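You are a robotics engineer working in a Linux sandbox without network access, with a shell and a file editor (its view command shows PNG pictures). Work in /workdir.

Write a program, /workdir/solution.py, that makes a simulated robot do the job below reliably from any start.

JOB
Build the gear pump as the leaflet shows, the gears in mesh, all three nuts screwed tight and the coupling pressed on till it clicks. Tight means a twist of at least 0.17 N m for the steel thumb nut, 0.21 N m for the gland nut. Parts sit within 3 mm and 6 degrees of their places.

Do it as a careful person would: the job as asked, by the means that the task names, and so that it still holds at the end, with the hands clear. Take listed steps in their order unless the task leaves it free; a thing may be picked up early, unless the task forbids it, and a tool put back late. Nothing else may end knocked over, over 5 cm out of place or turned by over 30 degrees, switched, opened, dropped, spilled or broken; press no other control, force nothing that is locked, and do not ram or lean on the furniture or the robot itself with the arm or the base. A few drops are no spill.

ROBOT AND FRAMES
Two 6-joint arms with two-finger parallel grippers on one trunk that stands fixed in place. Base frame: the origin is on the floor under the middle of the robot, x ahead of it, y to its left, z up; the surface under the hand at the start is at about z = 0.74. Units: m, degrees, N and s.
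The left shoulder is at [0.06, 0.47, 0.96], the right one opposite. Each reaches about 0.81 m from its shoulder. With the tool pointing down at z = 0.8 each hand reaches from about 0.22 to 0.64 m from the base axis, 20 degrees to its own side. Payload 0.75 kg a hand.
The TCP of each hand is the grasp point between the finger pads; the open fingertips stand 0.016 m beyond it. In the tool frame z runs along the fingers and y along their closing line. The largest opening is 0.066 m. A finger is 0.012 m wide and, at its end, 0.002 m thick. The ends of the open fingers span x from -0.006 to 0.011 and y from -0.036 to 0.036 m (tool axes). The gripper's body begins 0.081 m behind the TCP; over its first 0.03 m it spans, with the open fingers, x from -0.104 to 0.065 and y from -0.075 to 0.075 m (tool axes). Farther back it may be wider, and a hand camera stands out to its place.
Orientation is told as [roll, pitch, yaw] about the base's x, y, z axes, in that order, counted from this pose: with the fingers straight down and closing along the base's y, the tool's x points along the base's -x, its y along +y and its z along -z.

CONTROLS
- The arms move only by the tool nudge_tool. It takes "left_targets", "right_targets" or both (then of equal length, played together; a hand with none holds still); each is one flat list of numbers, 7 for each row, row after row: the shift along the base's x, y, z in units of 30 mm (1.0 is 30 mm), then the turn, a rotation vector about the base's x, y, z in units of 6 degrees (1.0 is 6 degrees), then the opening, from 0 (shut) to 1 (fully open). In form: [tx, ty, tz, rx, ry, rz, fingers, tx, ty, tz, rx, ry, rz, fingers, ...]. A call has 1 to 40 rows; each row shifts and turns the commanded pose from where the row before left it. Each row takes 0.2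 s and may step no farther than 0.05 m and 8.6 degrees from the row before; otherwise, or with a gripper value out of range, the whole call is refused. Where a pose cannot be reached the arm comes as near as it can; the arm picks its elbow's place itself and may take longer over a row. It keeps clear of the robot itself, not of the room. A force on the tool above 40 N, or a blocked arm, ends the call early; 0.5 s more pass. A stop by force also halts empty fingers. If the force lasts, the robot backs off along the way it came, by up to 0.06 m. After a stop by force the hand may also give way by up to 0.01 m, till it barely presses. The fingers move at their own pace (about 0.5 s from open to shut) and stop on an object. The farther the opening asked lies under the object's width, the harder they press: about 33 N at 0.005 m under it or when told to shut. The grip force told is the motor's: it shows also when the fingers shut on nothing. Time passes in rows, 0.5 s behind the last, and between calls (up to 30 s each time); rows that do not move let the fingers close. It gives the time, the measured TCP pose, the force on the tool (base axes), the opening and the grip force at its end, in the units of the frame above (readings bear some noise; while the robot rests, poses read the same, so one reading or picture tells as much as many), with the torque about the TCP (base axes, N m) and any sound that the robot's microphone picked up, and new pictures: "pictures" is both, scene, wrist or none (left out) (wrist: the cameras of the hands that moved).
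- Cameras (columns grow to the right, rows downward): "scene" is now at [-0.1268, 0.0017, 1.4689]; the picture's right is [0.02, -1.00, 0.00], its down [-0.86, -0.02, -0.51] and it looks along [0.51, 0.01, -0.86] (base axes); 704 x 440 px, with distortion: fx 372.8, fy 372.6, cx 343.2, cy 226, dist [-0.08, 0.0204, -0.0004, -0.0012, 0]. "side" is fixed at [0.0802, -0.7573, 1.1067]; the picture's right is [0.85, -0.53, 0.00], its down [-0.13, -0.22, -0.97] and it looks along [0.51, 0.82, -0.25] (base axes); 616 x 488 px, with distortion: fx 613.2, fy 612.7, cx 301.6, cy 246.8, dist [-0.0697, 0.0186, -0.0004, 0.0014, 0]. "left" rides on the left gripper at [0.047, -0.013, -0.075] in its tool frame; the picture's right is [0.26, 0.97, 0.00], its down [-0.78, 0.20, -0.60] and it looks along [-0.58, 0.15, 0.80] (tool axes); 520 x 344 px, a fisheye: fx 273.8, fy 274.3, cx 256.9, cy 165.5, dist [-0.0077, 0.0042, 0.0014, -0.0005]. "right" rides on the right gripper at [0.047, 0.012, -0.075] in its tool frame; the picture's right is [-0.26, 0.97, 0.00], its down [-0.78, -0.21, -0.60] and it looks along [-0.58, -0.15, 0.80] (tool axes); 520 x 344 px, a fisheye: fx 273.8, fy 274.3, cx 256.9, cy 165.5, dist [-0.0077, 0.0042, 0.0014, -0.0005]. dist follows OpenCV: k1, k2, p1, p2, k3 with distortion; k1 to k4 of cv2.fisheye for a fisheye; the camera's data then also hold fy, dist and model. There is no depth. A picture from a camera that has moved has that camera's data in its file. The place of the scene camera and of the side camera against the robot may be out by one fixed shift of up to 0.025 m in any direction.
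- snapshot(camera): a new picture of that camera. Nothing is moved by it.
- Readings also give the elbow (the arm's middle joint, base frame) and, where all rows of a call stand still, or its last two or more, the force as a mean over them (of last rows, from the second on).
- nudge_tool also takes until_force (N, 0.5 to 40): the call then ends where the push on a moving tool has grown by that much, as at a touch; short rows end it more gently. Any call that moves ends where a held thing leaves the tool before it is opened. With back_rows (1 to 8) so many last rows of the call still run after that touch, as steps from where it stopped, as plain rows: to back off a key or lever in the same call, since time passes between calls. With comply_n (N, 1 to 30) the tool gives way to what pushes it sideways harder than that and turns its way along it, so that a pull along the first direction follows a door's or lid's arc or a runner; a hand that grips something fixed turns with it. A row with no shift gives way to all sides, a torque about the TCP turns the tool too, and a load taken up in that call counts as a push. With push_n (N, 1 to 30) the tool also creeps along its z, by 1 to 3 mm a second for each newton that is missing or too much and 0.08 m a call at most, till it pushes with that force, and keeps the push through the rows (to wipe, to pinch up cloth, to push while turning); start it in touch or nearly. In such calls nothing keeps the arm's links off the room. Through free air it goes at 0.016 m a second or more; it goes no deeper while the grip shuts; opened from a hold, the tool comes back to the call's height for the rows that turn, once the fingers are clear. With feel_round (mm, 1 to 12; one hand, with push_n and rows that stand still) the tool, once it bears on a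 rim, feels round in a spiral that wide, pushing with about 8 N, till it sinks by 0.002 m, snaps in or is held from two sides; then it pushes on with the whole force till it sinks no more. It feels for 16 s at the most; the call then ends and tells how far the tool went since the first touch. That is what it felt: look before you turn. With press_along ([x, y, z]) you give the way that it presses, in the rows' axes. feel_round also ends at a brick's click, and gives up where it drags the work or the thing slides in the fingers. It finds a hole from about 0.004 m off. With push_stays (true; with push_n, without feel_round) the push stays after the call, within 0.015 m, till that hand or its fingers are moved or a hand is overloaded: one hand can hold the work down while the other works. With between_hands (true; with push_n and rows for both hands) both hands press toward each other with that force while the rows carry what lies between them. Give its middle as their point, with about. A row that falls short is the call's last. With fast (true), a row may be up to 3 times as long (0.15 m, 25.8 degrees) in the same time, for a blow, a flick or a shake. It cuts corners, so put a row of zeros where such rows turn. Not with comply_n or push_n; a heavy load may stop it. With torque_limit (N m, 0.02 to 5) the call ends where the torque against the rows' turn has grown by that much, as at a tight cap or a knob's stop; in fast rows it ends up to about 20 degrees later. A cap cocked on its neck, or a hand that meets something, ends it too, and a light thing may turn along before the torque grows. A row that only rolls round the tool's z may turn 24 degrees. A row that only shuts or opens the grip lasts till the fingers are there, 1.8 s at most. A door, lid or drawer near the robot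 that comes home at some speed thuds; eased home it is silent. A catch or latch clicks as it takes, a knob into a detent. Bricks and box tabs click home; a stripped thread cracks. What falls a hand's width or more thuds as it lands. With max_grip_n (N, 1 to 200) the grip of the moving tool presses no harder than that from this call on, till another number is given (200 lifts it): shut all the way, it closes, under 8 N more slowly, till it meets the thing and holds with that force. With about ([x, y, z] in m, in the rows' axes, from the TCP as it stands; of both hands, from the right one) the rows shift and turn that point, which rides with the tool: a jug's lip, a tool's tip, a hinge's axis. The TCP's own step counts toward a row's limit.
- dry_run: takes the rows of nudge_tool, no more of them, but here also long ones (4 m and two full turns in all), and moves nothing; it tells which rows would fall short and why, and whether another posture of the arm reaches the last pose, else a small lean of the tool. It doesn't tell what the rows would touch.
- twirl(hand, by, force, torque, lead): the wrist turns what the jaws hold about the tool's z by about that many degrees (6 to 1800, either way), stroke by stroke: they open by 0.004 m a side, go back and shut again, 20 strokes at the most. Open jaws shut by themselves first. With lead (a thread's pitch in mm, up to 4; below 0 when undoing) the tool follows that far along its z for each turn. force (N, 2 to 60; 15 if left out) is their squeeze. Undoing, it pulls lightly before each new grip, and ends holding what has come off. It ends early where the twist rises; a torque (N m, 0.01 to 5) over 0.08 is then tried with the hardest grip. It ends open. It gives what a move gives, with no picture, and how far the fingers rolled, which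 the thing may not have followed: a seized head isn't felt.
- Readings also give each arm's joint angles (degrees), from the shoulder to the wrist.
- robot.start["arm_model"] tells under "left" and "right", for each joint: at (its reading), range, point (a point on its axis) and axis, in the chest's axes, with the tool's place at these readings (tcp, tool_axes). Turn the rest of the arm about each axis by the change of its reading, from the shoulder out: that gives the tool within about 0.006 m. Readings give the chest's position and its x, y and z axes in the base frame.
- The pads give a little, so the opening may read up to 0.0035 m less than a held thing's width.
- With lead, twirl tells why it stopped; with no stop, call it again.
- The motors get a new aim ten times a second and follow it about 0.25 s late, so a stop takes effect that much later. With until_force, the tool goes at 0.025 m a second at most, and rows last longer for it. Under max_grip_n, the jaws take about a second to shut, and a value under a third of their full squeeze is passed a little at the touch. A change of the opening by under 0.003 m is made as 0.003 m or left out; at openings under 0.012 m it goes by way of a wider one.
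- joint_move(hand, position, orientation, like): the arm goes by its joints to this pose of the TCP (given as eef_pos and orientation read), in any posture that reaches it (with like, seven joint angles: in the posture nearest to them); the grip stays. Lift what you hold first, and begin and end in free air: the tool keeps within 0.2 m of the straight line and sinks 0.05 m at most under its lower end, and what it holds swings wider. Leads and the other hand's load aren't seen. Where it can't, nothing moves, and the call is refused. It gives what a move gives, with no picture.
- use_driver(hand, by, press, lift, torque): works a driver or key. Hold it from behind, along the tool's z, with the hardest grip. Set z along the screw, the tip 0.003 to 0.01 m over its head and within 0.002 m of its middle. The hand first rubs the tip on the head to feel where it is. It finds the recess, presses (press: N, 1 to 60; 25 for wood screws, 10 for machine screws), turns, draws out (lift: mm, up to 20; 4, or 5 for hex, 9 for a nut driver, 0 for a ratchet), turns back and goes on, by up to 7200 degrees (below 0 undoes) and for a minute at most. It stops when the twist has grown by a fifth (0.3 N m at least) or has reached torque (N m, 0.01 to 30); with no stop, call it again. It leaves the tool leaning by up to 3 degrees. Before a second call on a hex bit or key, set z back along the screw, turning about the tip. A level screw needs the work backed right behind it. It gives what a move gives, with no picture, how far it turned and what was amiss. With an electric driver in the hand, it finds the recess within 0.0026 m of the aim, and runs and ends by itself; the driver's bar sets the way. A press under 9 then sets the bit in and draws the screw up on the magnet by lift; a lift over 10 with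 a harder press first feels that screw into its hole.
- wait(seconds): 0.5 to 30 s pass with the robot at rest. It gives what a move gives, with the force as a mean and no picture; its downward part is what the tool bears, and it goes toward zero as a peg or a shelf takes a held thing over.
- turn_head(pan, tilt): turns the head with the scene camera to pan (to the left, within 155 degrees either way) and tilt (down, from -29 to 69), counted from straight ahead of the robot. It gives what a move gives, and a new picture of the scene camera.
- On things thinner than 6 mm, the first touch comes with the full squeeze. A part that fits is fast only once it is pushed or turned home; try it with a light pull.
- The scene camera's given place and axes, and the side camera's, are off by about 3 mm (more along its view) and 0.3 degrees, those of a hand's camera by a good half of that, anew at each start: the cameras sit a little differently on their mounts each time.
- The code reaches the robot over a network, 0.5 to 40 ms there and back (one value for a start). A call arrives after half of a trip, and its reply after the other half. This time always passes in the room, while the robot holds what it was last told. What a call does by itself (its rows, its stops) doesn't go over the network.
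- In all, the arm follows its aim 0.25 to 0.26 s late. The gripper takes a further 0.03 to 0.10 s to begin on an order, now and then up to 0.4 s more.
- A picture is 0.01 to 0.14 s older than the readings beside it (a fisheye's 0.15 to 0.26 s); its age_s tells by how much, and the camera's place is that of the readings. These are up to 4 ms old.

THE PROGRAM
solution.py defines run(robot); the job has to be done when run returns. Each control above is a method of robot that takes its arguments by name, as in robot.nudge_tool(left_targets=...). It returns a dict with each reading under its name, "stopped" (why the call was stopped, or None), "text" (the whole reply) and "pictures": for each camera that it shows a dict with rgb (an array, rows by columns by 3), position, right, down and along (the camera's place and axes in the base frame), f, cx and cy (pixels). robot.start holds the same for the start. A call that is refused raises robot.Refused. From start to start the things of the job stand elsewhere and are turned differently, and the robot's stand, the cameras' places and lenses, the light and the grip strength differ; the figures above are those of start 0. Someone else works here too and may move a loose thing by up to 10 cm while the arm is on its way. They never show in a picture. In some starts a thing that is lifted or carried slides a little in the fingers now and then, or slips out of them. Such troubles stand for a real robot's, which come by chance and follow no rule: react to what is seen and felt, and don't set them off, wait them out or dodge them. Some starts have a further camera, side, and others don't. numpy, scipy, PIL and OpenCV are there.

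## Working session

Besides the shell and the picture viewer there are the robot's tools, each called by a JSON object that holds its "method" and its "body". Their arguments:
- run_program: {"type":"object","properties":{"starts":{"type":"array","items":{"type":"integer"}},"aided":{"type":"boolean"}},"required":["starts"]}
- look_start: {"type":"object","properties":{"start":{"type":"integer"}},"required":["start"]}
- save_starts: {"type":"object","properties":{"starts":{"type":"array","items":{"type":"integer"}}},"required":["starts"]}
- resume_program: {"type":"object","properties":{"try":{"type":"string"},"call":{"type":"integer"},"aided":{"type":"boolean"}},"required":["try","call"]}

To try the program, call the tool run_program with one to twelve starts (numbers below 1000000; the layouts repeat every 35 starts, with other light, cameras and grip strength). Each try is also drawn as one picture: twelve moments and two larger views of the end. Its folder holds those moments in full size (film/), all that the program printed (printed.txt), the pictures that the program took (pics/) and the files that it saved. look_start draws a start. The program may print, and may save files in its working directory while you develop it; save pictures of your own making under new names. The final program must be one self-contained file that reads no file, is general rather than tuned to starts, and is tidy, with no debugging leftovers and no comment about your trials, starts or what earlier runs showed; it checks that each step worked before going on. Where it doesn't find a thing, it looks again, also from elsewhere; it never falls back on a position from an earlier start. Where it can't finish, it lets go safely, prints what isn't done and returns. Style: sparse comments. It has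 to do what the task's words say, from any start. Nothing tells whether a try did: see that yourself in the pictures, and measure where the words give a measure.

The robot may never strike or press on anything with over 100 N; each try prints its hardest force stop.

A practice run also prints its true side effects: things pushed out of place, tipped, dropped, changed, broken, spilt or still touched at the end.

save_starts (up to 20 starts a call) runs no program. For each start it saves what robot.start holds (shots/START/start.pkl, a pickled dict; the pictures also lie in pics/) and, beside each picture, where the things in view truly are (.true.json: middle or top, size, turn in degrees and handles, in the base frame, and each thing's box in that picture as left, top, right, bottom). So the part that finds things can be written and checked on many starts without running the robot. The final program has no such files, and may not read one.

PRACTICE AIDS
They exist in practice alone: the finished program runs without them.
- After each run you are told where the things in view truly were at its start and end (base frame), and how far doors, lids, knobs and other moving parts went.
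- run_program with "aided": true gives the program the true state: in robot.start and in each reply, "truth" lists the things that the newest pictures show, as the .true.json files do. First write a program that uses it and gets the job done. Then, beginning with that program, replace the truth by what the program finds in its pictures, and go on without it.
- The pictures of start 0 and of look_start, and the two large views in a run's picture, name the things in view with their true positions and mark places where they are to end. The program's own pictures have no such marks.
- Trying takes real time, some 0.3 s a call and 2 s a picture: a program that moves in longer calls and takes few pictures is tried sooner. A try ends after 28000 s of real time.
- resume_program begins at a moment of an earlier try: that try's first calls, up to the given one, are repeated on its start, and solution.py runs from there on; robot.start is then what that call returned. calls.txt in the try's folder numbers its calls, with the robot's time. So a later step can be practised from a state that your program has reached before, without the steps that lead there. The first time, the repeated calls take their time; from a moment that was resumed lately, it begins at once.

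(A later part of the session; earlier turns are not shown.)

```bash
cd /workdir; cat src/h_handling.py
```

```text
# ---------------------------------------------------------------- handling a part

class Mouth:
    """Where a point of a held part is to go in; offsets in mm are along the way in, across it and up."""

    JIGGLES = [(0, 0, 0), (-1.5, 0, 0), (0, 1.5, 1), (0, -1.5, -1), (2, 0, 0), (-2, 3, -1.5), (-2, -3, 1.5), (-4, 0, 0)]

    def __init__(self, part, place, way=None, tilt=None):
        self.part, self.arm, self.place = part, part.arm, place
        self.target = apply(place, np.multiply(part.lead, MM))
        out = rot(UP * (bearing(self.target - self.arm.chain.shoulder) if way is None else way))[:, 0]
        self.axes = np.array([out, np.cross(UP, out), UP])
        self.tilt = self.axes[1] * part.tilt * DEG if tilt is None else tilt

    def at(self, *offset, tilt=1.0, yaw=0.0):
        pose = turned(turned(self.place, self.target, UP * yaw), self.target, self.tilt * tilt)
        return shifted(pose, np.array(offset) @ self.axes * MM) @ inv(self.part.held)

    def miss(self):
        return self.axes @ (apply(self.part.where(), np.multiply(self.part.lead, MM)) - self.target) / MM

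    def press(self, poses):
        """A move in touch; where it is stopped, the readings tell how far it got."""
        with contextlib.suppress(Blocked):
            self.arm.follow(poses, free=False)

    def rake(self, side):
        """Lands short of the mouth and draws the part over it till it drops in."""
        arm, short, dip = self.arm, self.part.short, self.part.dip
        arm.line(self.at(-short - 0.7, side, 4), 0.003)
        aside = side - 0.5 * (self.miss()[1] - side)
        self.press([self.at(-short + 0.1 * k, aside, 4 - 1.75 * k) for k in range(1, 5)])
        stalls = 0
        for _ in range(int((short + 6) / 1.3)):
            x, y, z = self.miss()
            if z < -dip or x > 2.5 or stalls > (0 if z < -1.5 else 2):
                break
            arm.slide(np.array([1.3, 0.5 * (side - y), -0.4]) @ self.axes * MM, 0.0004)
            now = self.miss()
            stalls = stalls + 1 if now[0] < x + 0.4 else 0
            if now[0] > -1.3 or stalls and now[2] < -0.8:
                self.ease()
        return self.miss()[2] < -0.8

    def ease(self):
        """Takes the load off the mouth's far wall, whose friction may be holding the part up."""
        arm, aim = self.arm, self.arm.aim
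        if self.miss()[2] > -self.part.dip:
            arm.drive([np.where(np.arange(6) == ELBOW, arm.q + sum(arm.band(arm.q)), aim)], still=1)
        if self.miss()[2] > -self.part.dip:
            arm.drive([aim])

    def hanging(self, offset, shoulder):
        """The pose at offset, pitched so that the shoulder, which can't lift a heavy part out here, stays put."""
        chain, pose, point = self.arm.chain, self.at(*offset), self.target + np.array(offset) @ self.axes * MM
        angles = [chain.solve(turned(pose, point, self.axes[1] * t * DEG), self.arm.q, chain.true) for t in (0, 1)]
        if angles[0] is None or angles[1] is None:
            return pose
        pitch = np.clip((shoulder - angles[0][SHOULDER]) / (angles[1] - angles[0])[SHOULDER], -3, 3)
        return turned(pose, point, self.axes[1] * pitch * DEG)

    def peck(self, tries=16):
        """Sets the part down again and again, each time where the mouth is likeliest to be."""
        arm, grid, bias = self.arm, np.mgrid[-4:4.1:0.2, -4:4.1:0.2], np.zeros(2)
        odds = sum(share * np.exp(-(grid ** 2).sum(0) / 2 / s ** 2) / s ** 2 for share, s in ((0.8, 0.7), (0.2, 1.8)))
        rest = arm.chain.solve(self.at(-0.5, 0, 1), arm.q, arm.chain.true)[SHOULDER]
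        for _ in range(tries):
            aim = grid.reshape(2, -1)[:, ndimage.gaussian_filter(odds, 4, mode="constant").argmax()] + bias
            shoulder = max(arm.q[SHOULDER], rest)
            for up in (4, 7, 10):
                miss = self.miss()
                way = [*miss[:2], max(miss[2], 2)], [*(miss[:2] + aim) / 2, up], [*aim, up]
                self.press([self.hanging(offset, shoulder) for offset in way])
                if self.miss()[2] > 1.5:
                    break
            shoulder = max(arm.q[SHOULDER], rest)
            self.press([self.hanging([*aim, z], shoulder) for z in np.linspace(self.miss()[2], -6, 6)[1:]])
            miss = self.miss()
            if -2.5 < miss[2] < -1 or miss[2] > 1.2:
                self.press([self.hanging([*miss[:2], z], shoulder) for z in (-7, -9)])
                miss = self.miss()
            if miss[2] < -2.5 and self.depth() > 2.5:
                return True
            odds *= 1 - 0.85 / (1 + np.exp((np.hypot(grid[0] - miss[0], grid[1] - miss[1]) - 1.2) / 0.15))
            bias += 0.4 * (aim - bias - miss[:2])
        return False

    def level(self):
        """Sets a tilted part upright in the mouth."""
        x, y, z = self.miss()
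        self.press([self.at(x * t, y * t, max(z - 4 + 3 * t, -self.part.depth - 1), tilt=t)
                    for t in np.linspace(1, 0, 6)[1:]])

    def settle(self, patience):
        """Lowers the part stride by stride, and jiggles it where it sticks."""
        depth, deepest, stuck = self.part.depth, self.miss()[2], 0
        while deepest > 1 - depth and stuck < patience:
            (x, y, z), (dx, dy, yaw) = self.miss(), self.JIGGLES[stuck]
            goal = np.array([0.4 * x - 0.8 + dx, 0.4 * y + dy, max(z - 5, -depth - 2)])
            self.press([self.at(*goal * t + np.array([x, y, z]) * (1 - t), tilt=0, yaw=yaw * DEG) for t in (0.35, 0.7, 1)])
            z = self.miss()[2]
            deepest, stuck = min(deepest, z), 0 if z < deepest - 1.2 else stuck + 1

    def depth(self):
        """How deep the part is in, after a look at whether it has given way in the fingers."""
        self.part.review(self.arm.look())
        return -self.miss()[2]


class Part(Thing):
    """A round part. In mm: the jaws span width, their tips stand grip over its foot, and it is led in by its point
    lead, which lands short of the mouth; drop is from there to its seat, of which it is lowered by depth."""

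    lead, tilt, short, dip = (0, 0, 0), 0.0, 2.5, 1.0
    handle, period, gap, loose = (0, 0), None, 7.0, True
    play, proud = 2.5, 16.0  # it counts as seated up to play, and is looked for up to proud, over its seat
    creep, swing, stray, trust = 3.0, 8.0, 5.0, 0.35
    rests, levels, askew = (90,), (0,), 1.0  # the tilts it may lie at, the heights it may lie on, how loosely
    turns, flattest = 30, 53  # the step between its guessed directions, the hand's greatest lean in standing it up

    def __init__(self, bench, arm, seat):
        super().__init__(self.shape)
        self.bench, self.arm, self.seat = bench, arm, bench.jig.pose @ frame(np.multiply(seat, MM))
        self.held = self.carrier = self.heading = self.lean = None
        self.errand = False
        bench.things.append(self)

    def where(self):
        return self.pose if self.held is None else self.carrier.pose @ self.held

    def grasp(self, pose, heading, lean):
        if not fallen(pose):
            return pinch(apply(pose, np.array([*self.handle, self.grip]) * MM), heading, lean)
        tool, cloud = leaning([0, 0, 0], heading, lean), self.shape.cloud
        tool = shifted(tool, apply(pose, UP * min((self.grip + 7) * MM, cloud[:, 2].max() - 4 * MM)) - apply(tool, PAD))
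        return shifted(tool, UP * max(0, apply(pose, cloud)[:, 2].min() + 1.2 * MM - apply(tool, [TIP, HEEL])[:, 2].min()))

    def resting(self, point, turn, level=0.0):
        """The pose in which the part, turned so, rests level mm over the table with its middle at point."""
        cloud = self.shape.cloud @ turn.T
        return frame([*(point[:2] - cloud.mean(0)[:2]), TABLE + level * MM - cloud[:, 2].min(initial=0)], turn)

    def pick_out(self, sight, known):
        found = sight.search(self.shape, self.tints, [HERE], known)
        if self.pose is not None:
            found.sort(key=lambda f: -f[0] * (1 + (np.linalg.norm(f[1][:3, 3] - self.pose[:3, 3]) < 0.012)))
        return found[0][1] if found[0][0] > 0.15 else None

    def takes(self, arm, pose, lean, cloud, headings=None):
        return best_heading(arm, lambda h, a: self.grasp(pose, h, a), lean, hand((self.width + 12) * MM), cloud, headings)

    def puts(self, lean, cloud):
        """Costs and headings for the hand at the seat, cheapest first."""
        low, found = shifted(self.seat, UP * max(0, self.drop - self.depth) * MM), []
        for heading in bearing(low[:3, 3] - self.arm.chain.shoulder) + np.arange(-56, 57, 4) * DEG:
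            cost = best_heading(self.arm, lambda h, a: self.grasp(low, h, a), lean,
                                hand((self.width + self.gap) * MM), cloud, [heading])[0]
            if cost < np.inf:
                over = self.grasp(shifted(self.seat, UP * self.drop * MM), heading, lean - self.tilt * DEG)
                found.append((cost + strain(self.arm, over), heading))
        return sorted(f for f in found if f[0] < np.inf)

    def plan(self, pose):
        """The cost, the lean and the two headings for taking the part from pose to its seat."""
        cloud, best = self.bench.cloud(self), (np.inf, None, None, None)
        for lean in np.multiply(self.leans, DEG):
            for put, heading in self.puts(lean, cloud)[:8 if self.period else 1]:
                headings = None
                if self.period:
                    headings = heading + wrap(yaw_of(pose) - yaw_of(self.seat), self.period) + np.arange(-3, 5) * self.period
                cost, take = self.takes(self.arm, pose, lean, cloud, headings) if put < best[0] else (np.inf, None)
                best = min(best, (put + 0.5 * cost, lean, take, heading), key=price)
        return best

    def fetch(self):
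        for _ in range(6):
            if self.pose is None or self.doubt == UNSURE:
                self.examine()
            if not fallen(self.pose):
                return self.fetch_standing()
            self.turn_over()
        raise Trouble(f"the {self.name} can't be stood up")

    def fetch_standing(self):
        if self.loose and self.plan(self.pose)[0] == np.inf:
            self.relay()
        cost, self.lean, take, self.heading = self.plan(self.pose)
        if cost == np.inf:
            raise Trouble(f"the {self.name} can't be reached")
        self.take(self.arm, take, self.lean)
        self.lift()

    def relay(self):
        """Stands the part where its own arm can take it."""
        bench = self.bench
        bench.refresh()
        if self.doubt == UNSURE:
            raise Trouble(f"the {self.name} isn't where it was")
        cloud, spots = bench.cloud(self), bench.free_spots(self, 0.045)
        for arm in (bench.other(self.arm), self.arm):
            far = np.max([np.linalg.norm(spots - a.chain.shoulder[:2], axis=1) for a in (arm, self.arm)], 0)
            for lean in np.array([35, 40, 25, 45]) * DEG:
                cost, take = self.takes(arm, self.pose, lean, cloud)
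                for spot in spots[np.argsort(np.abs(far - 0.55))[:12]] if cost < np.inf else ():
                    place = upright([*spot, TABLE])
                    cost, put = self.takes(arm, place, lean, cloud)
                    if cost < np.inf and self.plan(place)[0] < np.inf:
                        self.take(arm, take, lean, errand=True)
                        self.lift()
                        return self.put_down(self.facing([*spot, TABLE], put, lean))
        raise Trouble(f"the {self.name} can't be reached")

    def examine(self):
        """Finds a strayed part and tells, by looks from three sides, whether it stands or how it lies."""
        if self.pose is None:
            self.bench.seek(self)
        point, views = apply(self.pose, self.shape.cloud.mean(0)), []
        for turn, lean in ((-60, 35), (0, 15), (60, 35)):
            with contextlib.suppress(Trouble):
                views.append(self.bench.peer(point, turn, lean))
        guesses = zip(*(self.guesses(view, point) for view in views))
        fits = max(guesses, key=lambda fits: sum(f.support for f in fits), default=())
        found = max(fits, key=lambda f: f.support, default=Fit(None))
        if found.support < 0.5:
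            self.pose = None
            raise Trouble(f"the {self.name} isn't made out")
        self.pose, self.doubt = found.pose, 3.0

    def guesses(self, view, point):
        """Fits of the part in each of the ways it may have come to rest."""
        screens = self.bench.screens(view, self)
        for level, tilt in itertools.product(self.levels, (0, *self.rests)):
            loose = self.askew if tilt % 180 else 0.5
            cov = spread(4, 4, 1.5 * loose, loose, 2.5 * loose, 12)
            for azimuth in np.multiply(range(0, 360, self.turns) if tilt % 180 else range(0, 36, 9), DEG):
                rest = self.resting(point, rot(UP * azimuth) @ rot([0, tilt * DEG, 0]), level)
                pivot = upright(apply(rest, self.shape.cloud.mean(0)), azimuth)
                found = fit(view, pivot, cov, [(self.shape, inv(pivot) @ rest)], screens, 24)
                found.pose = found.pose @ inv(pivot) @ rest
                yield found

    def way_to(self, tilt, pose, cloud):
        """How best to tip the part from a fallen pose to a tilt: cost, arm, heading, lean before and after."""
        ways = [(np.inf, None, None, None, None)]
        for arm, side, lean in itertools.product((self.bench.left, self.bench.right), (1, -1), np.arange(-42, 53, 4) * DEG):
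            after = lean + side * (tilt_of(pose) - tilt)
            if -43 < after / DEG < self.flattest:
                headings = np.arange(0, 360, 15) * DEG if inverted(pose) else [bearing(side * pose[:3, 2])]
                cost, heading = self.takes(arm, pose, lean, cloud, headings)
                ways.append((cost + lean ** 2 + after ** 2, arm, heading, lean, after))
        return min(ways, key=price)

    def turn_over(self):
        """Stands a fallen part up, or else lays it so that this can be done next."""
        cloud = self.bench.cloud(self)
        for tilt in (0, 90 * DEG if inverted(self.pose) else tilt_of(self.pose)):
            cost, arm, heading, lean, after = self.way_to(tilt, self.pose, cloud)
            if cost < np.inf:
                self.take(arm, heading, lean, errand=True)
                self.lift()
                return self.set_aside(after, lambda place: self.way_to(0, place, cloud)[0] if tilt else 0)
        raise Trouble(f"the fallen {self.name} can't be reached")

    def sight(self, view):
        if not self.bench.spot(view, self):
            self.pose = None
            raise Trouble(f"the {self.name} isn't where it was")

    def take(self, arm, heading, lean, errand=False):
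        """Shuts the hand on the part; on an errand it isn't taken to its seat."""
        bench, turn, self.errand = self.bench, heading - azimuth_of(self.pose), errand

        def over(height, back=0.0):
            pose = self.grasp(self.pose, azimuth_of(self.pose) + turn, lean)
            return shifted(pose, UP * height - pose[:3, 2] * back)

        self.carrier, arm.opening = arm, min((self.width + 16) * MM, arm.OPEN)
        bench.travel(arm, over(0, 0.03))
        arm.line(over(0.028, 0.035), 0.02)
        view, self.doubt = arm.look(), max(self.doubt, self.stray)
        self.sight(view)
        bench.spot_near(view, self, 0.07)
        if hand((self.width + 10) * MM).clearance(over(0), bench.cloud(self)) < 0:
            raise Trouble(f"something stands too near the {self.name}")
        arm.line(over(0.03))
        arm.line(over(0.016), 0.005)
        self.sight(arm.look())
        arm.descend(over(0))
        bench.spot(arm.look(), self)
        if np.linalg.norm((arm.pose - over(0))[:2, 3]) > 2 * MM:
            arm.line(over(0), 0.002)
        if arm.pose[2, 3] > over(1.5 * MM)[2, 3]:
            arm.descend(over(0), pace=0.002)
        arm.shut(self.width * MM)
        self.note_grip()
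        self.pose = None

    def note_grip(self):
        self.held = self.centred(inv(self.carrier.pose) @ self.pose)

    def centred(self, held):
        """The jaws centre a round part and set it parallel to themselves."""
        pivot = frame(UP * (self.grip + 4) * MM)
        T = held @ pivot
        return frame(T[:3, 3] * [1, 0, 1], rot(np.cross(T[:3, 2], unit(T[:3, 2] * [1, 0, 1]))) @ T[:3, :3]) @ inv(pivot)

    def lift(self):
        self.carrier.carry(self.weight, apply(self.held, UP * 0.008))
        self.carrier.rise(0.02)
        self.carrier.rise(0.03, 0.015)
        return self.review(self.carrier.look())

    def review(self, view):
        """Measures how the part sits in the fingers, in which it may have slid or swung."""
        arm, pivot = self.carrier, frame(np.array([*self.handle, self.grip + 4]) * MM)
        guess, things, screens = self.where() @ pivot, [(self.shape, inv(pivot))], self.bench.screens(view, self)
        axes = np.kron(np.eye(2), guess[:3, :3].T @ rot(UP * heading_of(arm.pose)))

        def attempt(pitch, forward, up, swing, *search):
            cov = axes @ spread(forward, 0.3, up, 1, swing, self.spin) @ axes.T
            return fit(view, guess @ step(axes[:, 4] * pitch * DEG), cov, things, screens, *search)

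        near = attempt(0, 0.5, 0.5, min(5, self.swing), 4, 3)
        pitches = np.array([0, -1, 1, -2, 2])[:1 + 2 * (near.support < 0.6) + 2 * (near.support < 0.35)] * self.swing
        far = best_fit(attempt(pitch, self.creep, 4, self.swing, 22, 5) for pitch in pitches)
        moved = (far.pose - guess)[:3, 3] / MM
        odd = np.linalg.norm(moved[:2]) + max(0, moved[2])
        found = far if far.support > near.support + 0.08 + 0.035 * odd else near
        if found.support > self.trust:
            self.held = self.centred(inv(arm.pose) @ found.pose @ inv(pivot))
        return found.support > self.trust

    def swung(self):
        return abs(np.arccos(-self.held[2, 2]) - self.lean)

    def travel(self, goal):
        self.bench.travel(self.carrier, goal, max((tool - tool @ self.held)[2, 3] for tool in (self.carrier.pose, goal)))

    def facing(self, point, heading, lean):
        """The held part's pose at point when the hand has that heading."""
        return upright(point, yaw_of(leaning([0, 0, 0], heading, lean) @ self.held))

    def put_down(self, place):
        arm = self.carrier
        self.travel(place @ inv(self.held))
        arm.line(shifted(place, UP * 0.025) @ inv(self.held))
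        self.review(arm.look())
        arm.line(shifted(place, UP * 0.01) @ inv(self.held), 0.005)
        arm.descend(shifted(place, UP * -1.5 * MM) @ inv(self.held), pace=0.003)
        if self.where()[2, 3] > place[2, 3] + 1.5 * MM:
            arm.descend(shifted(place, UP * -1.5 * MM) @ inv(self.held), pace=0.002)
        self.leave()

    def leave(self):
        pose = self.where()
        self.release(pose if fallen(pose) else upright([*pose[:2, 3], TABLE], yaw_of(pose)), 12.0)
        self.doubt = 3.0

    def release(self, pose, gap):
        arm, self.held, self.pose = self.carrier, None, pose
        arm.open((self.width + gap) * MM)
        arm.carry(0)
        arm.rise(0.016, 0.004)
        arm.rise(0.012, 0.012, 0.025)

    def mouth(self, attempt=0):
        place = self.facing(self.seat[:3, 3] + UP * self.drop * MM, self.heading, self.lean)
        return Mouth(self, place, self.heading if self.tilt else None)

    def hover(self, mouth, *offset, pace=0.004):
        self.arm.line(mouth.at(*offset), pace)
        view = self.arm.look()
        self.bench.see_jig(self.arm, view)
        self.review(view)

    def insert(self):
        """Brings the held part into its mouth."""
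        self.travel(self.mouth().at(-3, 0, 45))
        self.hover(self.mouth(), -3, 0, 28, pace=0.012)
        for attempt, side in enumerate((0, 0, 0.9, -0.9, 1.8, -1.8)):
            mouth = self.mouth(attempt)
            self.arm.line(mouth.at(-self.short - 1, side, 18), 0.005)
            self.hover(mouth, -self.short - 1, side, 10)
            if self.loose and (attempt == 4 or self.swung() > (10 if attempt else 16) * DEG):
                break
            if mouth.rake(side):
                if self.tilt:
                    mouth.level()
                mouth.settle(4)
                if mouth.depth() > self.enough:
                    return mouth
            self.arm.rise(max(0, 8 - mouth.miss()[2]) * MM, 0.003)
        if self.loose:
            self.set_aside()
        raise Trouble(f"the {self.name} doesn't go on")

    def put_on(self):
        self.insert()
        self.release(upright(self.seat[:3, 3], yaw_of(self.where())), self.gap)

    def height(self, view):
        """How far the part stands over its seat, in mm, or None where it isn't seen there."""
        screens, yaw = self.bench.screens(view, self), yaw_of(self.seat if self.pose is None else self.pose)
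        found = max((fit(view, upright(self.seat[:3, 3] + UP * z * MM, yaw), spread(0.6, 0.6, 1, 0.6, 0.6, 2 * self.spin),
                         [(self.shape, HERE)], screens, reach=2.5) for z in np.arange(0, self.proud, 1.5)),
                    key=lambda f: f.support * f.count / (f.count + 10))
        if found.support < 0.4 or found.count < 8:
            return None
        self.pose = found.pose
        return (found.pose[2, 3] - self.seat[2, 3]) / MM

    def seated(self):
        """Whether the camera shows the part in its seat. If it isn't seen there at all, its place is unknown."""
        seen = False
        for turn in (None, 15, -20):
            view = self.arm.look() if turn is None else self.bench.overlook(self.arm, self.seat[:3, 3], turn, 28, 0.17)
            self.bench.see_jig(self.arm, view)
            height = self.height(view)
            if height is not None and height < self.play:
                return True
            seen |= height is not None
        self.pose = self.pose if seen else None
        print(f"{self.name}: it isn't in its seat")
        return False

    def finish(self):
        self.pose, self.loose = upright(self.seat[:3, 3], yaw_of(self.pose)), False

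    def attempt(self):
        """Fetches the part and puts it on; tells whether it is then found in its seat."""
        try:
            if self.held is not None and self.errand:
                self.set_aside()
            if self.held is None:
                self.fetch()
            self.put_on()
        except Slipped as trouble:
            print(f"{self.name}: {trouble}")
            at_seat = np.linalg.norm((self.where() - self.seat)[:2, 3]) < 0.02
            self.release(None, 14.0)
            if not at_seat:
                return False
        return self.seated()

    def mount(self):
        for _ in range(8):
            try:
                if self.attempt():
                    break
            except Trouble as trouble:
                print(f"{self.name}: {trouble}")
        else:
            raise Trouble(f"the {self.name} couldn't be put on")
        self.finish()

    def set_aside(self, lean=None, sequel=lambda place: 0):
        """Puts the held part on a free spot nearby, by default as upright as may be; sequel is the cost of what follows."""
        arm, cloud, spots = self.carrier, self.bench.cloud(self), self.bench.free_spots(self, 0.045)
        lean = np.clip(np.arccos(-self.held[2, 2]), 25 * DEG, 50 * DEG) if lean is None else lean
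        for spot in spots[np.argsort(np.linalg.norm(spots - self.where()[:2, 3], axis=1))[::5]]:
            options = []
            for heading in np.arange(0, 360, 15) * DEG:
                place = self.resting(spot, (leaning([0, 0, 0], heading, lean) @ self.held)[:3, :3])
                cost = awkwardness(arm, place @ inv(self.held), hand((self.width + 12) * MM), cloud)
                options.append((cost + sequel(place) if cost < np.inf else cost, place))
            cost, place = min(options, key=price)
            if cost < np.inf:
                self.put_down(place)
                self.doubt = UNSURE
                return
        raise Trouble(f"there's no room for the {self.name}")
```

```bash
cd /workdir; cat src/i_parts.py src/j_job.py
```

```text
# ---------------------------------------------------------------- the parts

class Bush(Part):
    name, shape, tints, width, grip, weight, leans = "bush", BUSH, ["black"], 15.3, 7, 0.05, (42,)
    drop, depth, enough, tilt, short, dip = 14, 4.5, 2.5, 8, 4.5, 2.5

    def height(self, view):
        """A seated bush darkens its bore and leaves the face round it bright."""
        def shade(radius):
            ring = apply(self.seat, np.c_[circle(0, 0, radius), np.full(40, self.drop)] * MM)
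            hidden = np.any([shape.hides(apply(inv(pose), view.pose[:3, 3]), apply(inv(pose), ring))
                             for shape, pose in self.bench.screens(view, self)], 0)
            uv = view.pixels(ring)
            return view.sample(view.rgb, uv).mean(1)[view.is_free(uv) & ~hidden]

        inside, outside = shade(5.8), shade(10.0)
        if min(len(inside), len(outside)) < 25:
            return None
        if np.percentile(inside, 80) < 0.45 * np.median(outside) < np.percentile(outside, 8):
            self.pose = self.seat
            return 0.0
        return super().height(view)


class Racked(Part):
    """A part that waits in the rack."""

    tilt, short, loose, width, gap, stray = 4, 3.0, False, 8.0, 6.0, 1.5
    askew, flattest = 3.0, 63

    def __init__(self, bench, arm, seat, slot):
        super().__init__(bench, arm, seat)
        self.slot = frame(np.multiply(slot, MM))
        self.pose, self.levels = bench.rack.pose @ self.slot, (0, slot[2], RACK_TOP)

    def sight(self, view):
        self.bench.spot(view, self)


class Pin(Racked):
    name, shape, grip, weight, leans = "dowel pin", PIN, 18, 0.15, (40, 44, 48)
    drop, depth, enough, short, play, creep, swing = 14, 13, 4.5, 5.0, 3.0, 0.7, 1.5

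    def pick_out(self, sight, known):
        """It doesn't show from afar, so its slot is the place to look."""
        return self.bench.rack.pose @ self.slot


class Gear(Racked):
    weight, leans, spin = 0.8, (34, 38, 42, 45), 1.5
    lead, drop, depth, enough = (0, 0, 12), 16, 16, 10

    def pick_out(self, sight, known):
        known, slot = self.bench.placed(self, self.bench.rack), self.bench.rack.pose @ self.slot
        score, pose = sight.search(GLAND, ["brass"], [upright(UP * 0.008)], known, slot[:3, 3], 0.2, ("table", "grey"))[0]
        return shifted(pose, UP * -0.012) if score > 0.1 else None

    def find_teeth(self, view):
        return self.bench.spot(view, self, [self.pose @ upright([0, 0, 0], a * DEG) for a in (0, 9, 18, 27)])


class DriveGear(Gear):
    name, shape, grip, rests, turns = "drive gear", DRIVE, 33, (102,), 9


class IdlerGear(Gear):
    name, shape, grip, period, rests = "idler gear", IDLER, 32, 36 * DEG, (47, 68, 90, 124, 180)

    def mount(self):
        drive = next(t for t in self.bench.things if isinstance(t, DriveGear))
        self.seat = upright(self.seat[:3, 3], 2 * yaw_of(self.bench.jig.pose) + 18 * DEG - yaw_of(drive.pose))
        super().mount()

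    def mouth(self, attempt=0):
        """Turns a tooth toward a gap of the drive gear, and later beside that."""
        yaw = yaw_of(super().mouth().place)
        yaw += wrap(yaw_of(self.seat) - yaw, self.period) + (0, 0, 7, -7, 14, -14)[attempt] * DEG
        return Mouth(self, upright(self.seat[:3, 3] + UP * self.drop * MM, yaw), self.heading)


class Plate(Part):
    """A heavy part. A grasp is a handle, a heading against the part's yaw and a lean. The first of grasps reaches
    the seat; pulls hold too weakly to lift."""

    tints, spin, trust, pulls = ["grey"], 1.0, 0.45, []

    def likeness(self, view, guess):
        """The plates share their outline; their edges tell which is which, and which way round."""
        fits = {t: best_fit(fit(view, guess @ upright([0, 0, 0], a), spread(3, 3, 0.5, 0.2, 0.2, 4), [(t.shape, HERE)],
                                search=2, reach=2) for a in (0, np.pi))
                for t in self.bench.things if t is self or t.loose and isinstance(t, Plate)}
        own = fits.pop(self)
        return own.merit / max([1] + [f.merit for f in fits.values()]) * (own.support > 0.45), own.pose

    def pick_out(self, sight, known):
        guesses = [pose for score, pose in sight.search(CASE, self.tints, yaws(6), known)[:2] if score > 0.15]
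        odds, pose = max((self.likeness(sight.view, guess) for guess in guesses), key=price, default=(0, None))
        return upright([*pose[:2, 3], TABLE], yaw_of(pose)) if odds > 0.9 else None

    def effort(self, arm, grasp, pose, cloud, reach=np.inf, gap=2 * MM):
        """The strain of a grasp; infinite where the hand has no room or is farther out than reach."""
        handle, turn, lean = grasp
        tool = pinch(apply(pose, np.array([*handle, self.grip]) * MM), yaw_of(pose) + turn * DEG, lean * DEG)
        cost = strain(arm, tool) if arm.out(tool) < reach else np.inf
        return cost if cost < np.inf and hand((self.width + 10) * MM).clearance(tool, cloud) > gap else np.inf

    def ready(self):
        return self.effort(self.arm, self.grasps[0], self.pose, self.bench.cloud(self), Arm.LIFTS) < np.inf

    def fetch(self):
        bench = self.bench
        if self.pose is not None and self.pose[2, 3] > TABLE + 0.03:
            self.take_by(self.arm, self.grasps[0])
            return self.arm.carry(self.weight, apply(self.held, UP * 0.008))
        bench.refresh()
        for _ in range(6):
            if self.pose is None:
                bench.seek(self)
            arm = self.arm if self.ready() else bench.nearest(self.pose)
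            view = bench.overlook(arm, self.pose[:3, 3])
            turned_round = self.pose @ upright([0, 0, 0], np.pi)
            if not bench.spot(view, self, [self.pose, turned_round]) or self.likeness(view, self.pose)[0] < 0.9:
                self.pose = None
                continue
            bench.spot_near(view, self, 0.16)
            if not self.ready():
                self.relay(arm)
            elif arm is self.arm:
                self.take_by(arm, self.grasps[0])
                return self.lift()
        raise Trouble(f"the {self.name} can't be lifted")

    def gap_to(self, tree, pose):
        return tree.query(apply(pose, self.shape.cloud[self.shape.cloud[:, 2] < 9 * MM])[:, :2])[0].min()

    def relay(self, arm):
        """Carries the part to where its own arm can lift it."""
        cloud = self.bench.cloud(self)
        starts = [(self.effort(arm, grasp, self.pose, cloud, Arm.LIFTS), grasp) for grasp in self.grasps]
        if min(cost for cost, _ in starts) == np.inf:
            return self.drag(arm)
        tree, goals = cKDTree(cloud[:, :2]), []
        for spot, turn in itertools.product(self.bench.free_spots(self, 0.04)[::2], (0, -20, 20)):
            place = upright([*spot, TABLE], yaw_of(self.seat) + turn * DEG)
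            gap = self.gap_to(tree, place)
            if gap > 0.012 and spot[0] > 0.32:
                cost = self.effort(self.arm, self.grasps[0], place, cloud, Arm.LIFTS - 0.012, 6 * MM)
                goals.append((cost + 10 * arm.out(place) - 20 * min(gap, 0.03), place))
        cost, grasp, place = cheapest((a + b + self.effort(arm, grasp, place, cloud, 0.66, 6 * MM), grasp, place)
                                      for a, grasp in starts if a < np.inf for b, place in sorted(goals, key=price)[:60])
        if cost == np.inf:
            raise Trouble(f"there's no room for the {self.name}")
        self.take_by(arm, grasp, errand=True)
        self.lift()
        self.put_down(place)

    def drag(self, arm):
        """Draws the part over the table, till it can be lifted or as far as the way is clear."""
        cloud, start, best = self.bench.cloud(self), self.pose[:3, 3], (np.inf, None, None)
        tree, inward = cKDTree(cloud[:, :2]), unit((arm.chain.shoulder - start) * [1, 1, 0])
        least = min(6 * MM, self.gap_to(tree, self.pose) - MM)
        grasps = sorted(((self.effort(arm, g, self.pose, cloud), g) for g in self.grasps + self.pulls), key=price)
        for turn, aside, (cost, grasp) in itertools.product((0, 3, -3, 6, -6), (0, 20, -20, 40, -40), grasps):
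            way, there = [], False
            for length in np.arange(0.006, 0.2, 0.006) if cost < np.inf else ():
                pose = upright(start + rot(UP * aside * DEG) @ inward * length, yaw_of(self.pose) + turn * length)
                if there or self.gap_to(tree, pose) < least or self.effort(arm, grasp, pose, cloud) == np.inf:
                    break
                way.append(pose)
                there = any(self.effort(arm, other, pose, cloud, Arm.LIFTS - 0.012, 5 * MM) < 2.5 for other in self.grasps)
            if way:
                best = cheapest([best, (0 if there else arm.out(way[-1]), grasp, way)])
            if there:
                break
        cost, grasp, way = best
        if cost == np.inf:
            raise Trouble(f"there's no way to draw the {self.name} nearer")
        self.take_by(arm, grasp, errand=True)
        arm.carry(0.6 * self.weight, apply(self.held, UP * 0.008))
        for k in range(0, len(way), 6):
            arm.follow([pose @ inv(self.held) for pose in way[k:k + 6]], free=False)
        self.leave()

    def take_by(self, arm, grasp, errand=False):
        self.handle, turn, lean = grasp
        self.take(arm, yaw_of(self.pose) + turn * DEG, lean * DEG, errand)

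    def lift(self):
        start, held = self.carrier.pose, self.held
        if not super().lift() or tilt_of(self.where()) > 10 * DEG:
            self.carrier.line(start, 0.005, free=False)
            self.held = held
            self.leave()
            raise Trouble(f"the {self.name} hangs askew")

    def note_grip(self):
        self.doubt = 2.0
        self.bench.spot(self.carrier.look(), self)
        self.held = inv(self.carrier.pose) @ self.pose

    def centred(self, held):
        return held

    def mouth(self, attempt=0):
        return Mouth(self, shifted(self.seat, UP * self.drop * MM))

    def put_on(self):
        mouth = self.mouth()
        if np.abs(mouth.miss()[:2]).max() > 20:
            self.approach(mouth)
        self.engage(mouth)
        mouth.settle(8)
        if mouth.depth() < self.enough:
            raise Trouble(f"the {self.name} sticks")
        self.release(self.seat, self.gap)

    def finish(self):
        self.pose, self.loose, self.exact = self.seat, False, True


class Case(Plate):
    name, shape, width, grip, weight, gap = "gear case", CASE, 56.0, 2.5, 4.5, 10.0
    grasps = [((0, 17), -90, 47)] + [((0, 0), turn, lean) for turn in (90, -90) for lean in (32, 38, 45)]
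    lead, drop, depth, enough, short, proud = (*STUD, 0), 38, 38, 8, 4.0, 36.0

    def mouth(self, attempt=0):
        return Mouth(self, shifted(self.seat, UP * self.drop * MM), tilt=self.seat[:3, 0] * -4 * DEG)

    def approach(self, mouth):
        self.travel(mouth.at(-7, 0, 45))
        self.hover(mouth, -7, 0, 28, pace=0.015)
        self.hover(mouth, -5.6, 0, 16, pace=0.006)
        mouth.rake(0)

    def engage(self, mouth):
        """Hooks the near end on its stud, then swings the far end over the other."""
        def far_end():
            relative = inv(mouth.place) @ self.where()
            return apply(relative, np.multiply(self.lead, -MM))[2] / MM, yaw_of(relative)

        if mouth.depth() < 2.5 and not mouth.peck():
            raise Trouble("the case doesn't find the near stud")
        x, y, z = mouth.miss()
        if far_end()[0] > 0:
            mouth.press([mouth.at(x, y, -6, tilt=t) for t in np.linspace(1, -0.25, 7)[1:]])
        for swing in (1, -1, 2, -2, 3, -3):
            if far_end()[0] < -2.5:
                mouth.depth()
                if far_end()[0] < -2.5:
                    return
            mouth.press([mouth.at(x, y, -6, tilt=-0.25, yaw=a) for a in np.linspace(far_end()[1], swing * DEG, 6)[1:]])
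        if far_end()[0] > -2.5:
            raise Trouble("the case doesn't find the far stud")


class Cover(Plate):
    name, shape, width, grip, weight, gap = "cover", COVER, 22.0, 12, 5.5, 8.0
    grasps = [(BORE, -48, 40)] + [(BORE, turn, lean) for turn in (45, -45, 90, -90) for lean in (35, 42, 48)]
    pulls = [(BORE, side * turn, lean) for side in (1, -1) for turn in (55, 70, 112, 135) for lean in (35, 42, 48)]
    lead, drop, depth, enough, proud = (*BORE, 0), 54, 54, 47, 13.0

    def approach(self, mouth):
        self.bench.travel(self.arm, mouth.at(-6, 0, 33), 0.048)
        self.hover(mouth, -4, 0, 20, pace=0.006)
        self.hover(mouth, -3, 0, 9)

    def engage(self, mouth):
        """The drive shaft gives way to a rake, so the cover is set down on it straight."""
        if mouth.miss()[2] > -2.5 and not mouth.peck():
            raise Trouble("the cover doesn't find the shaft")


class Seal(Part):
    name, shape, tints, width, grip, weight, leans = "seal", SEAL, ["green"], 14.5, 5.5, 0.05, (38,)
    drop, depth, enough, gap, play = 35, 32, 20, 9.0, 3.0


class Nut(Part):
    """A nut that is stood on its thread and then turned down stroke by stroke."""

    gap = 8.0

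    def sweep(self, lean):
        """The widest range of headings through which the hand can turn the nut."""
        arm, cloud = self.arm, self.bench.cloud(self)
        headings = bearing(self.seat[:3, 3] - arm.chain.shoulder) + np.arange(-55, 56, 5) * DEG

        def clear(heading, height):
            tool = self.grasp(shifted(self.seat, UP * height * MM), heading, lean)
            q = arm.chain.posture(tool)
            return (q is not None and q[ELBOW] > 44 * DEG and q[BEND] > 20 * DEG
                    and hand((self.width + self.gap) * MM).clearance(tool, cloud) > 1.5 * MM)

        labels, n = ndimage.label([clear(h, 0) and clear(h, self.thread) for h in headings])
        return headings[labels == 1 + np.bincount(labels)[1:].argmax()][[-1, 0]] if n else (0, 0)

    def finish(self):
        arm, self.loose, self.proud = self.arm, False, self.thread + 3
        first, last, self.lean = max(((*self.sweep(lean), lean) for lean in np.array([39, 42, 36, 45]) * DEG),
                                     key=lambda s: round((s[0] - s[1]) / DEG))
        if first - last < 25 * DEG:
            raise Trouble(f"there's no room to turn the {self.name}")
        height, free, twists = np.clip((self.pose[2, 3] - self.seat[2, 3]) / MM, 0, self.thread + 1), [], []
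        advance = self.pitch * (first - last) / (2 * np.pi)

        def arc(start, end, z0, z1):
            return [self.grasp(shifted(self.seat, UP * (z0 + (z1 - z0) * t) * MM), start + (end - start) * t, self.lean)
                    for t in np.linspace(0, 1, int(abs(end - start) / (7.8 * DEG)) + 2)[1:]]

        def approach():
            arm.open((self.width + self.gap) * MM)
            tool = self.grasp(shifted(self.seat, UP * height * MM), first, self.lean)
            self.bench.travel(arm, tool)
            arm.line(shifted(tool, UP * 0.02), 0.01)
            arm.line(tool, 0.004)

        def stroke(stops):
            """The highest twist read. Once the pads slip it rises and falls with the knurl, hence the stops."""
            arm.shut(self.width * MM)
            way, read = arc(heading_of(arm.pose), last, height - 0.3, height - 1), []
            for poses in np.split(way, range(max(1, len(way) - stops), len(way))):
                arm.follow(poses, free=False)
                read.append(arm.twist)
            arm.open((self.width + self.gap) * MM)
            return max(read)

        approach()
        for count in range(int(self.thread / advance * 1.5) + 16):
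            try:
                if height > 1.2 or not free:
                    free.append(stroke(0))
                else:
                    twists.append(stroke(3) - np.median(free))
                height = max(0, height - advance)
                if count % 4 == 3:
                    seen = self.height(arm.look())
                    height = height if seen is None else max(0, seen)
                if np.sum(np.array(twists) > self.torque + 0.04) == 3:
                    break
                arm.follow(arc(last, first, height, height))
                if count % 4 == 3:
                    arm.jump(arm.q)
            except Trouble as trouble:
                print(f"{self.name}: {trouble}")
                approach()
        arm.rise(0.012, 0.008, 0.025)
        if max(twists, default=0) < self.torque:
            raise Trouble(f"the {self.name} isn't tight")
        super().finish()


class ThumbNut(Nut):
    name, shape, tints, width, grip, weight, rests = "thumb nut", NUT, ["grey"], 22.0, 7, 0.5, (90, 71, 180)
    drop, depth, enough, short, thread, play, pitch, torque = 12, 6, 3, 4.0, 6, 8.0, 1.0, 0.17

    def __init__(self, bench, arm, seat):
        super().__init__(bench, arm, seat)
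        self.leans = (38 if arm is bench.left else 42,)


class GlandNut(Nut):
    name, shape, tints, width, grip, weight, leans = "gland nut", GLAND, ["brass"], 29.8, 9, 0.8, (40,)
    drop, depth, enough, short, thread, play, pitch, torque = 22, 18, 14, 1.5, 4, 6.0, 1.5, 0.21
    rests = (90, 180)


class Coupling(Part):
    name, shape, tints, width, grip, weight, leans = "coupling", COUPLING, ["orange"], 24.4, 9, 0.2, (40,)
    drop, depth, enough, gap, rests = 13, 4, 1.5, 12.0, (90, 180)

    def put_on(self):
        arm, mouth = self.arm, self.insert()
        arm.clicked = False
        for push in (4, 8, 12, 15, 18, 21, 24, 27):
            arm.push, z = push, mouth.miss()[2]
            arm.follow([mouth.at(0, 0, z - k) for k in (1, 2, 3)], free=False)
            if arm.clicked:
                break
        arm.push = 0.0
        arm.follow([mouth.at(0, 0, mouth.miss()[2])], free=False)
        if not arm.clicked:
            raise Trouble("the coupling doesn't click")
        self.release(upright(self.seat[:3, 3], yaw_of(self.where())), self.gap)


# ---------------------------------------------------------------- the job

class Job:
    """The leaflet's steps, in their order."""

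    def __init__(self, robot):
        self.bench, self.todo = Bench(robot), None

    def prepare(self):
        bench, left, right = self.bench, self.bench.left, self.bench.right
        sight = bench.find_fixtures()
        self.todo = [Bush(bench, left, (0, -BORE[1], 28)), Bush(bench, left, (0, BORE[1], 28)),
                     Pin(bench, left, (DOWEL[0], -DOWEL[1], 28), (0, -82.5, 2)),
                     Pin(bench, left, (*DOWEL, 28), (0, -34.5, 2)),
                     Case(bench, left, (0, 0, BODY_TOP)),
                     DriveGear(bench, left, (*BORE, 30), (0, 79.5, 4)),
                     IdlerGear(bench, left, (0, -BORE[1], 30), (0, 19.5, 4)),
                     Cover(bench, left, (0, 0, CASE_TOP)),
                     ThumbNut(bench, right, (0, -STUD[1], COVER_TOP)), ThumbNut(bench, left, (*STUD, COVER_TOP)),
                     Seal(bench, left, (*BORE, 77)), GlandNut(bench, left, (*BORE, 75)), Coupling(bench, left, (*BORE, 99))]
        bench.survey(sight, [part for part in self.todo if part.loose])
        for part in self.todo:
            part.doubt = ROUGH
        bench.board = sight.board(bench.placed())
        bench.calibrate(right)
        bench.calibrate(left)
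        self.see_rack()

    def see_rack(self):
        bench, racked = self.bench, [part for part in self.todo if isinstance(part, Racked)]
        for turn in (10, 30, -10):
            view = bench.overlook(bench.left, bench.rack.pose[:3, 3], turn, 15, 0.2)
            found = fit(view, bench.rack.pose, spread(6, 6, 0.7, 0.2, 0.2, 2),
                        [(RACK, HERE)] + [(part.shape, part.slot) for part in racked], search=24, tries=5)
            if found.support > 0.35:
                bench.rack.pose = found.pose
                for part in racked:
                    part.pose, part.doubt = found.pose @ part.slot, 1.0
                if all([part.find_teeth(view) for part in racked if isinstance(part, Gear)]):
                    return
        raise Trouble("the gears aren't seen in the rack")

    def share_out(self, part):
        """Of two like parts, gives the next step the one that is easier to take."""
        for twin in self.todo[1:]:
            if type(twin) is type(part) and part.loose and twin.pose is not None:
                def cost(pose):
                    return min(part.plan(pose)[0], 100) + 100 * (part.arm.out(pose) - twin.arm.out(pose))

                if part.pose is None or cost(twin.pose) < cost(part.pose):
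                    part.pose, part.doubt, twin.pose, twin.doubt = twin.pose, twin.doubt, part.pose, part.doubt

    def build(self):
        if self.todo is None:
            self.prepare()
        while self.todo:
            self.share_out(self.todo[0])
            self.todo[0].mount()
            self.todo.pop(0)

    def leave(self):
        for part in self.todo or ():
            if part.held is not None:
                try:
                    part.set_aside()
                except Trouble:
                    part.release(None, part.gap)
        self.bench.park(self.bench.left)
        self.bench.park(self.bench.right)


def run(robot):
    job = Job(robot)
    for stage in (job.build, job.leave):
        try:
            stage()
        except (Trouble, robot.Refused) as trouble:
            print(f"stopped: {trouble}")
    if job.todo is None or job.todo:
        print("not done:", ", ".join(part.name for part in job.todo) if job.todo else "the whole pump")
    else:
        print("the pump is built")
```

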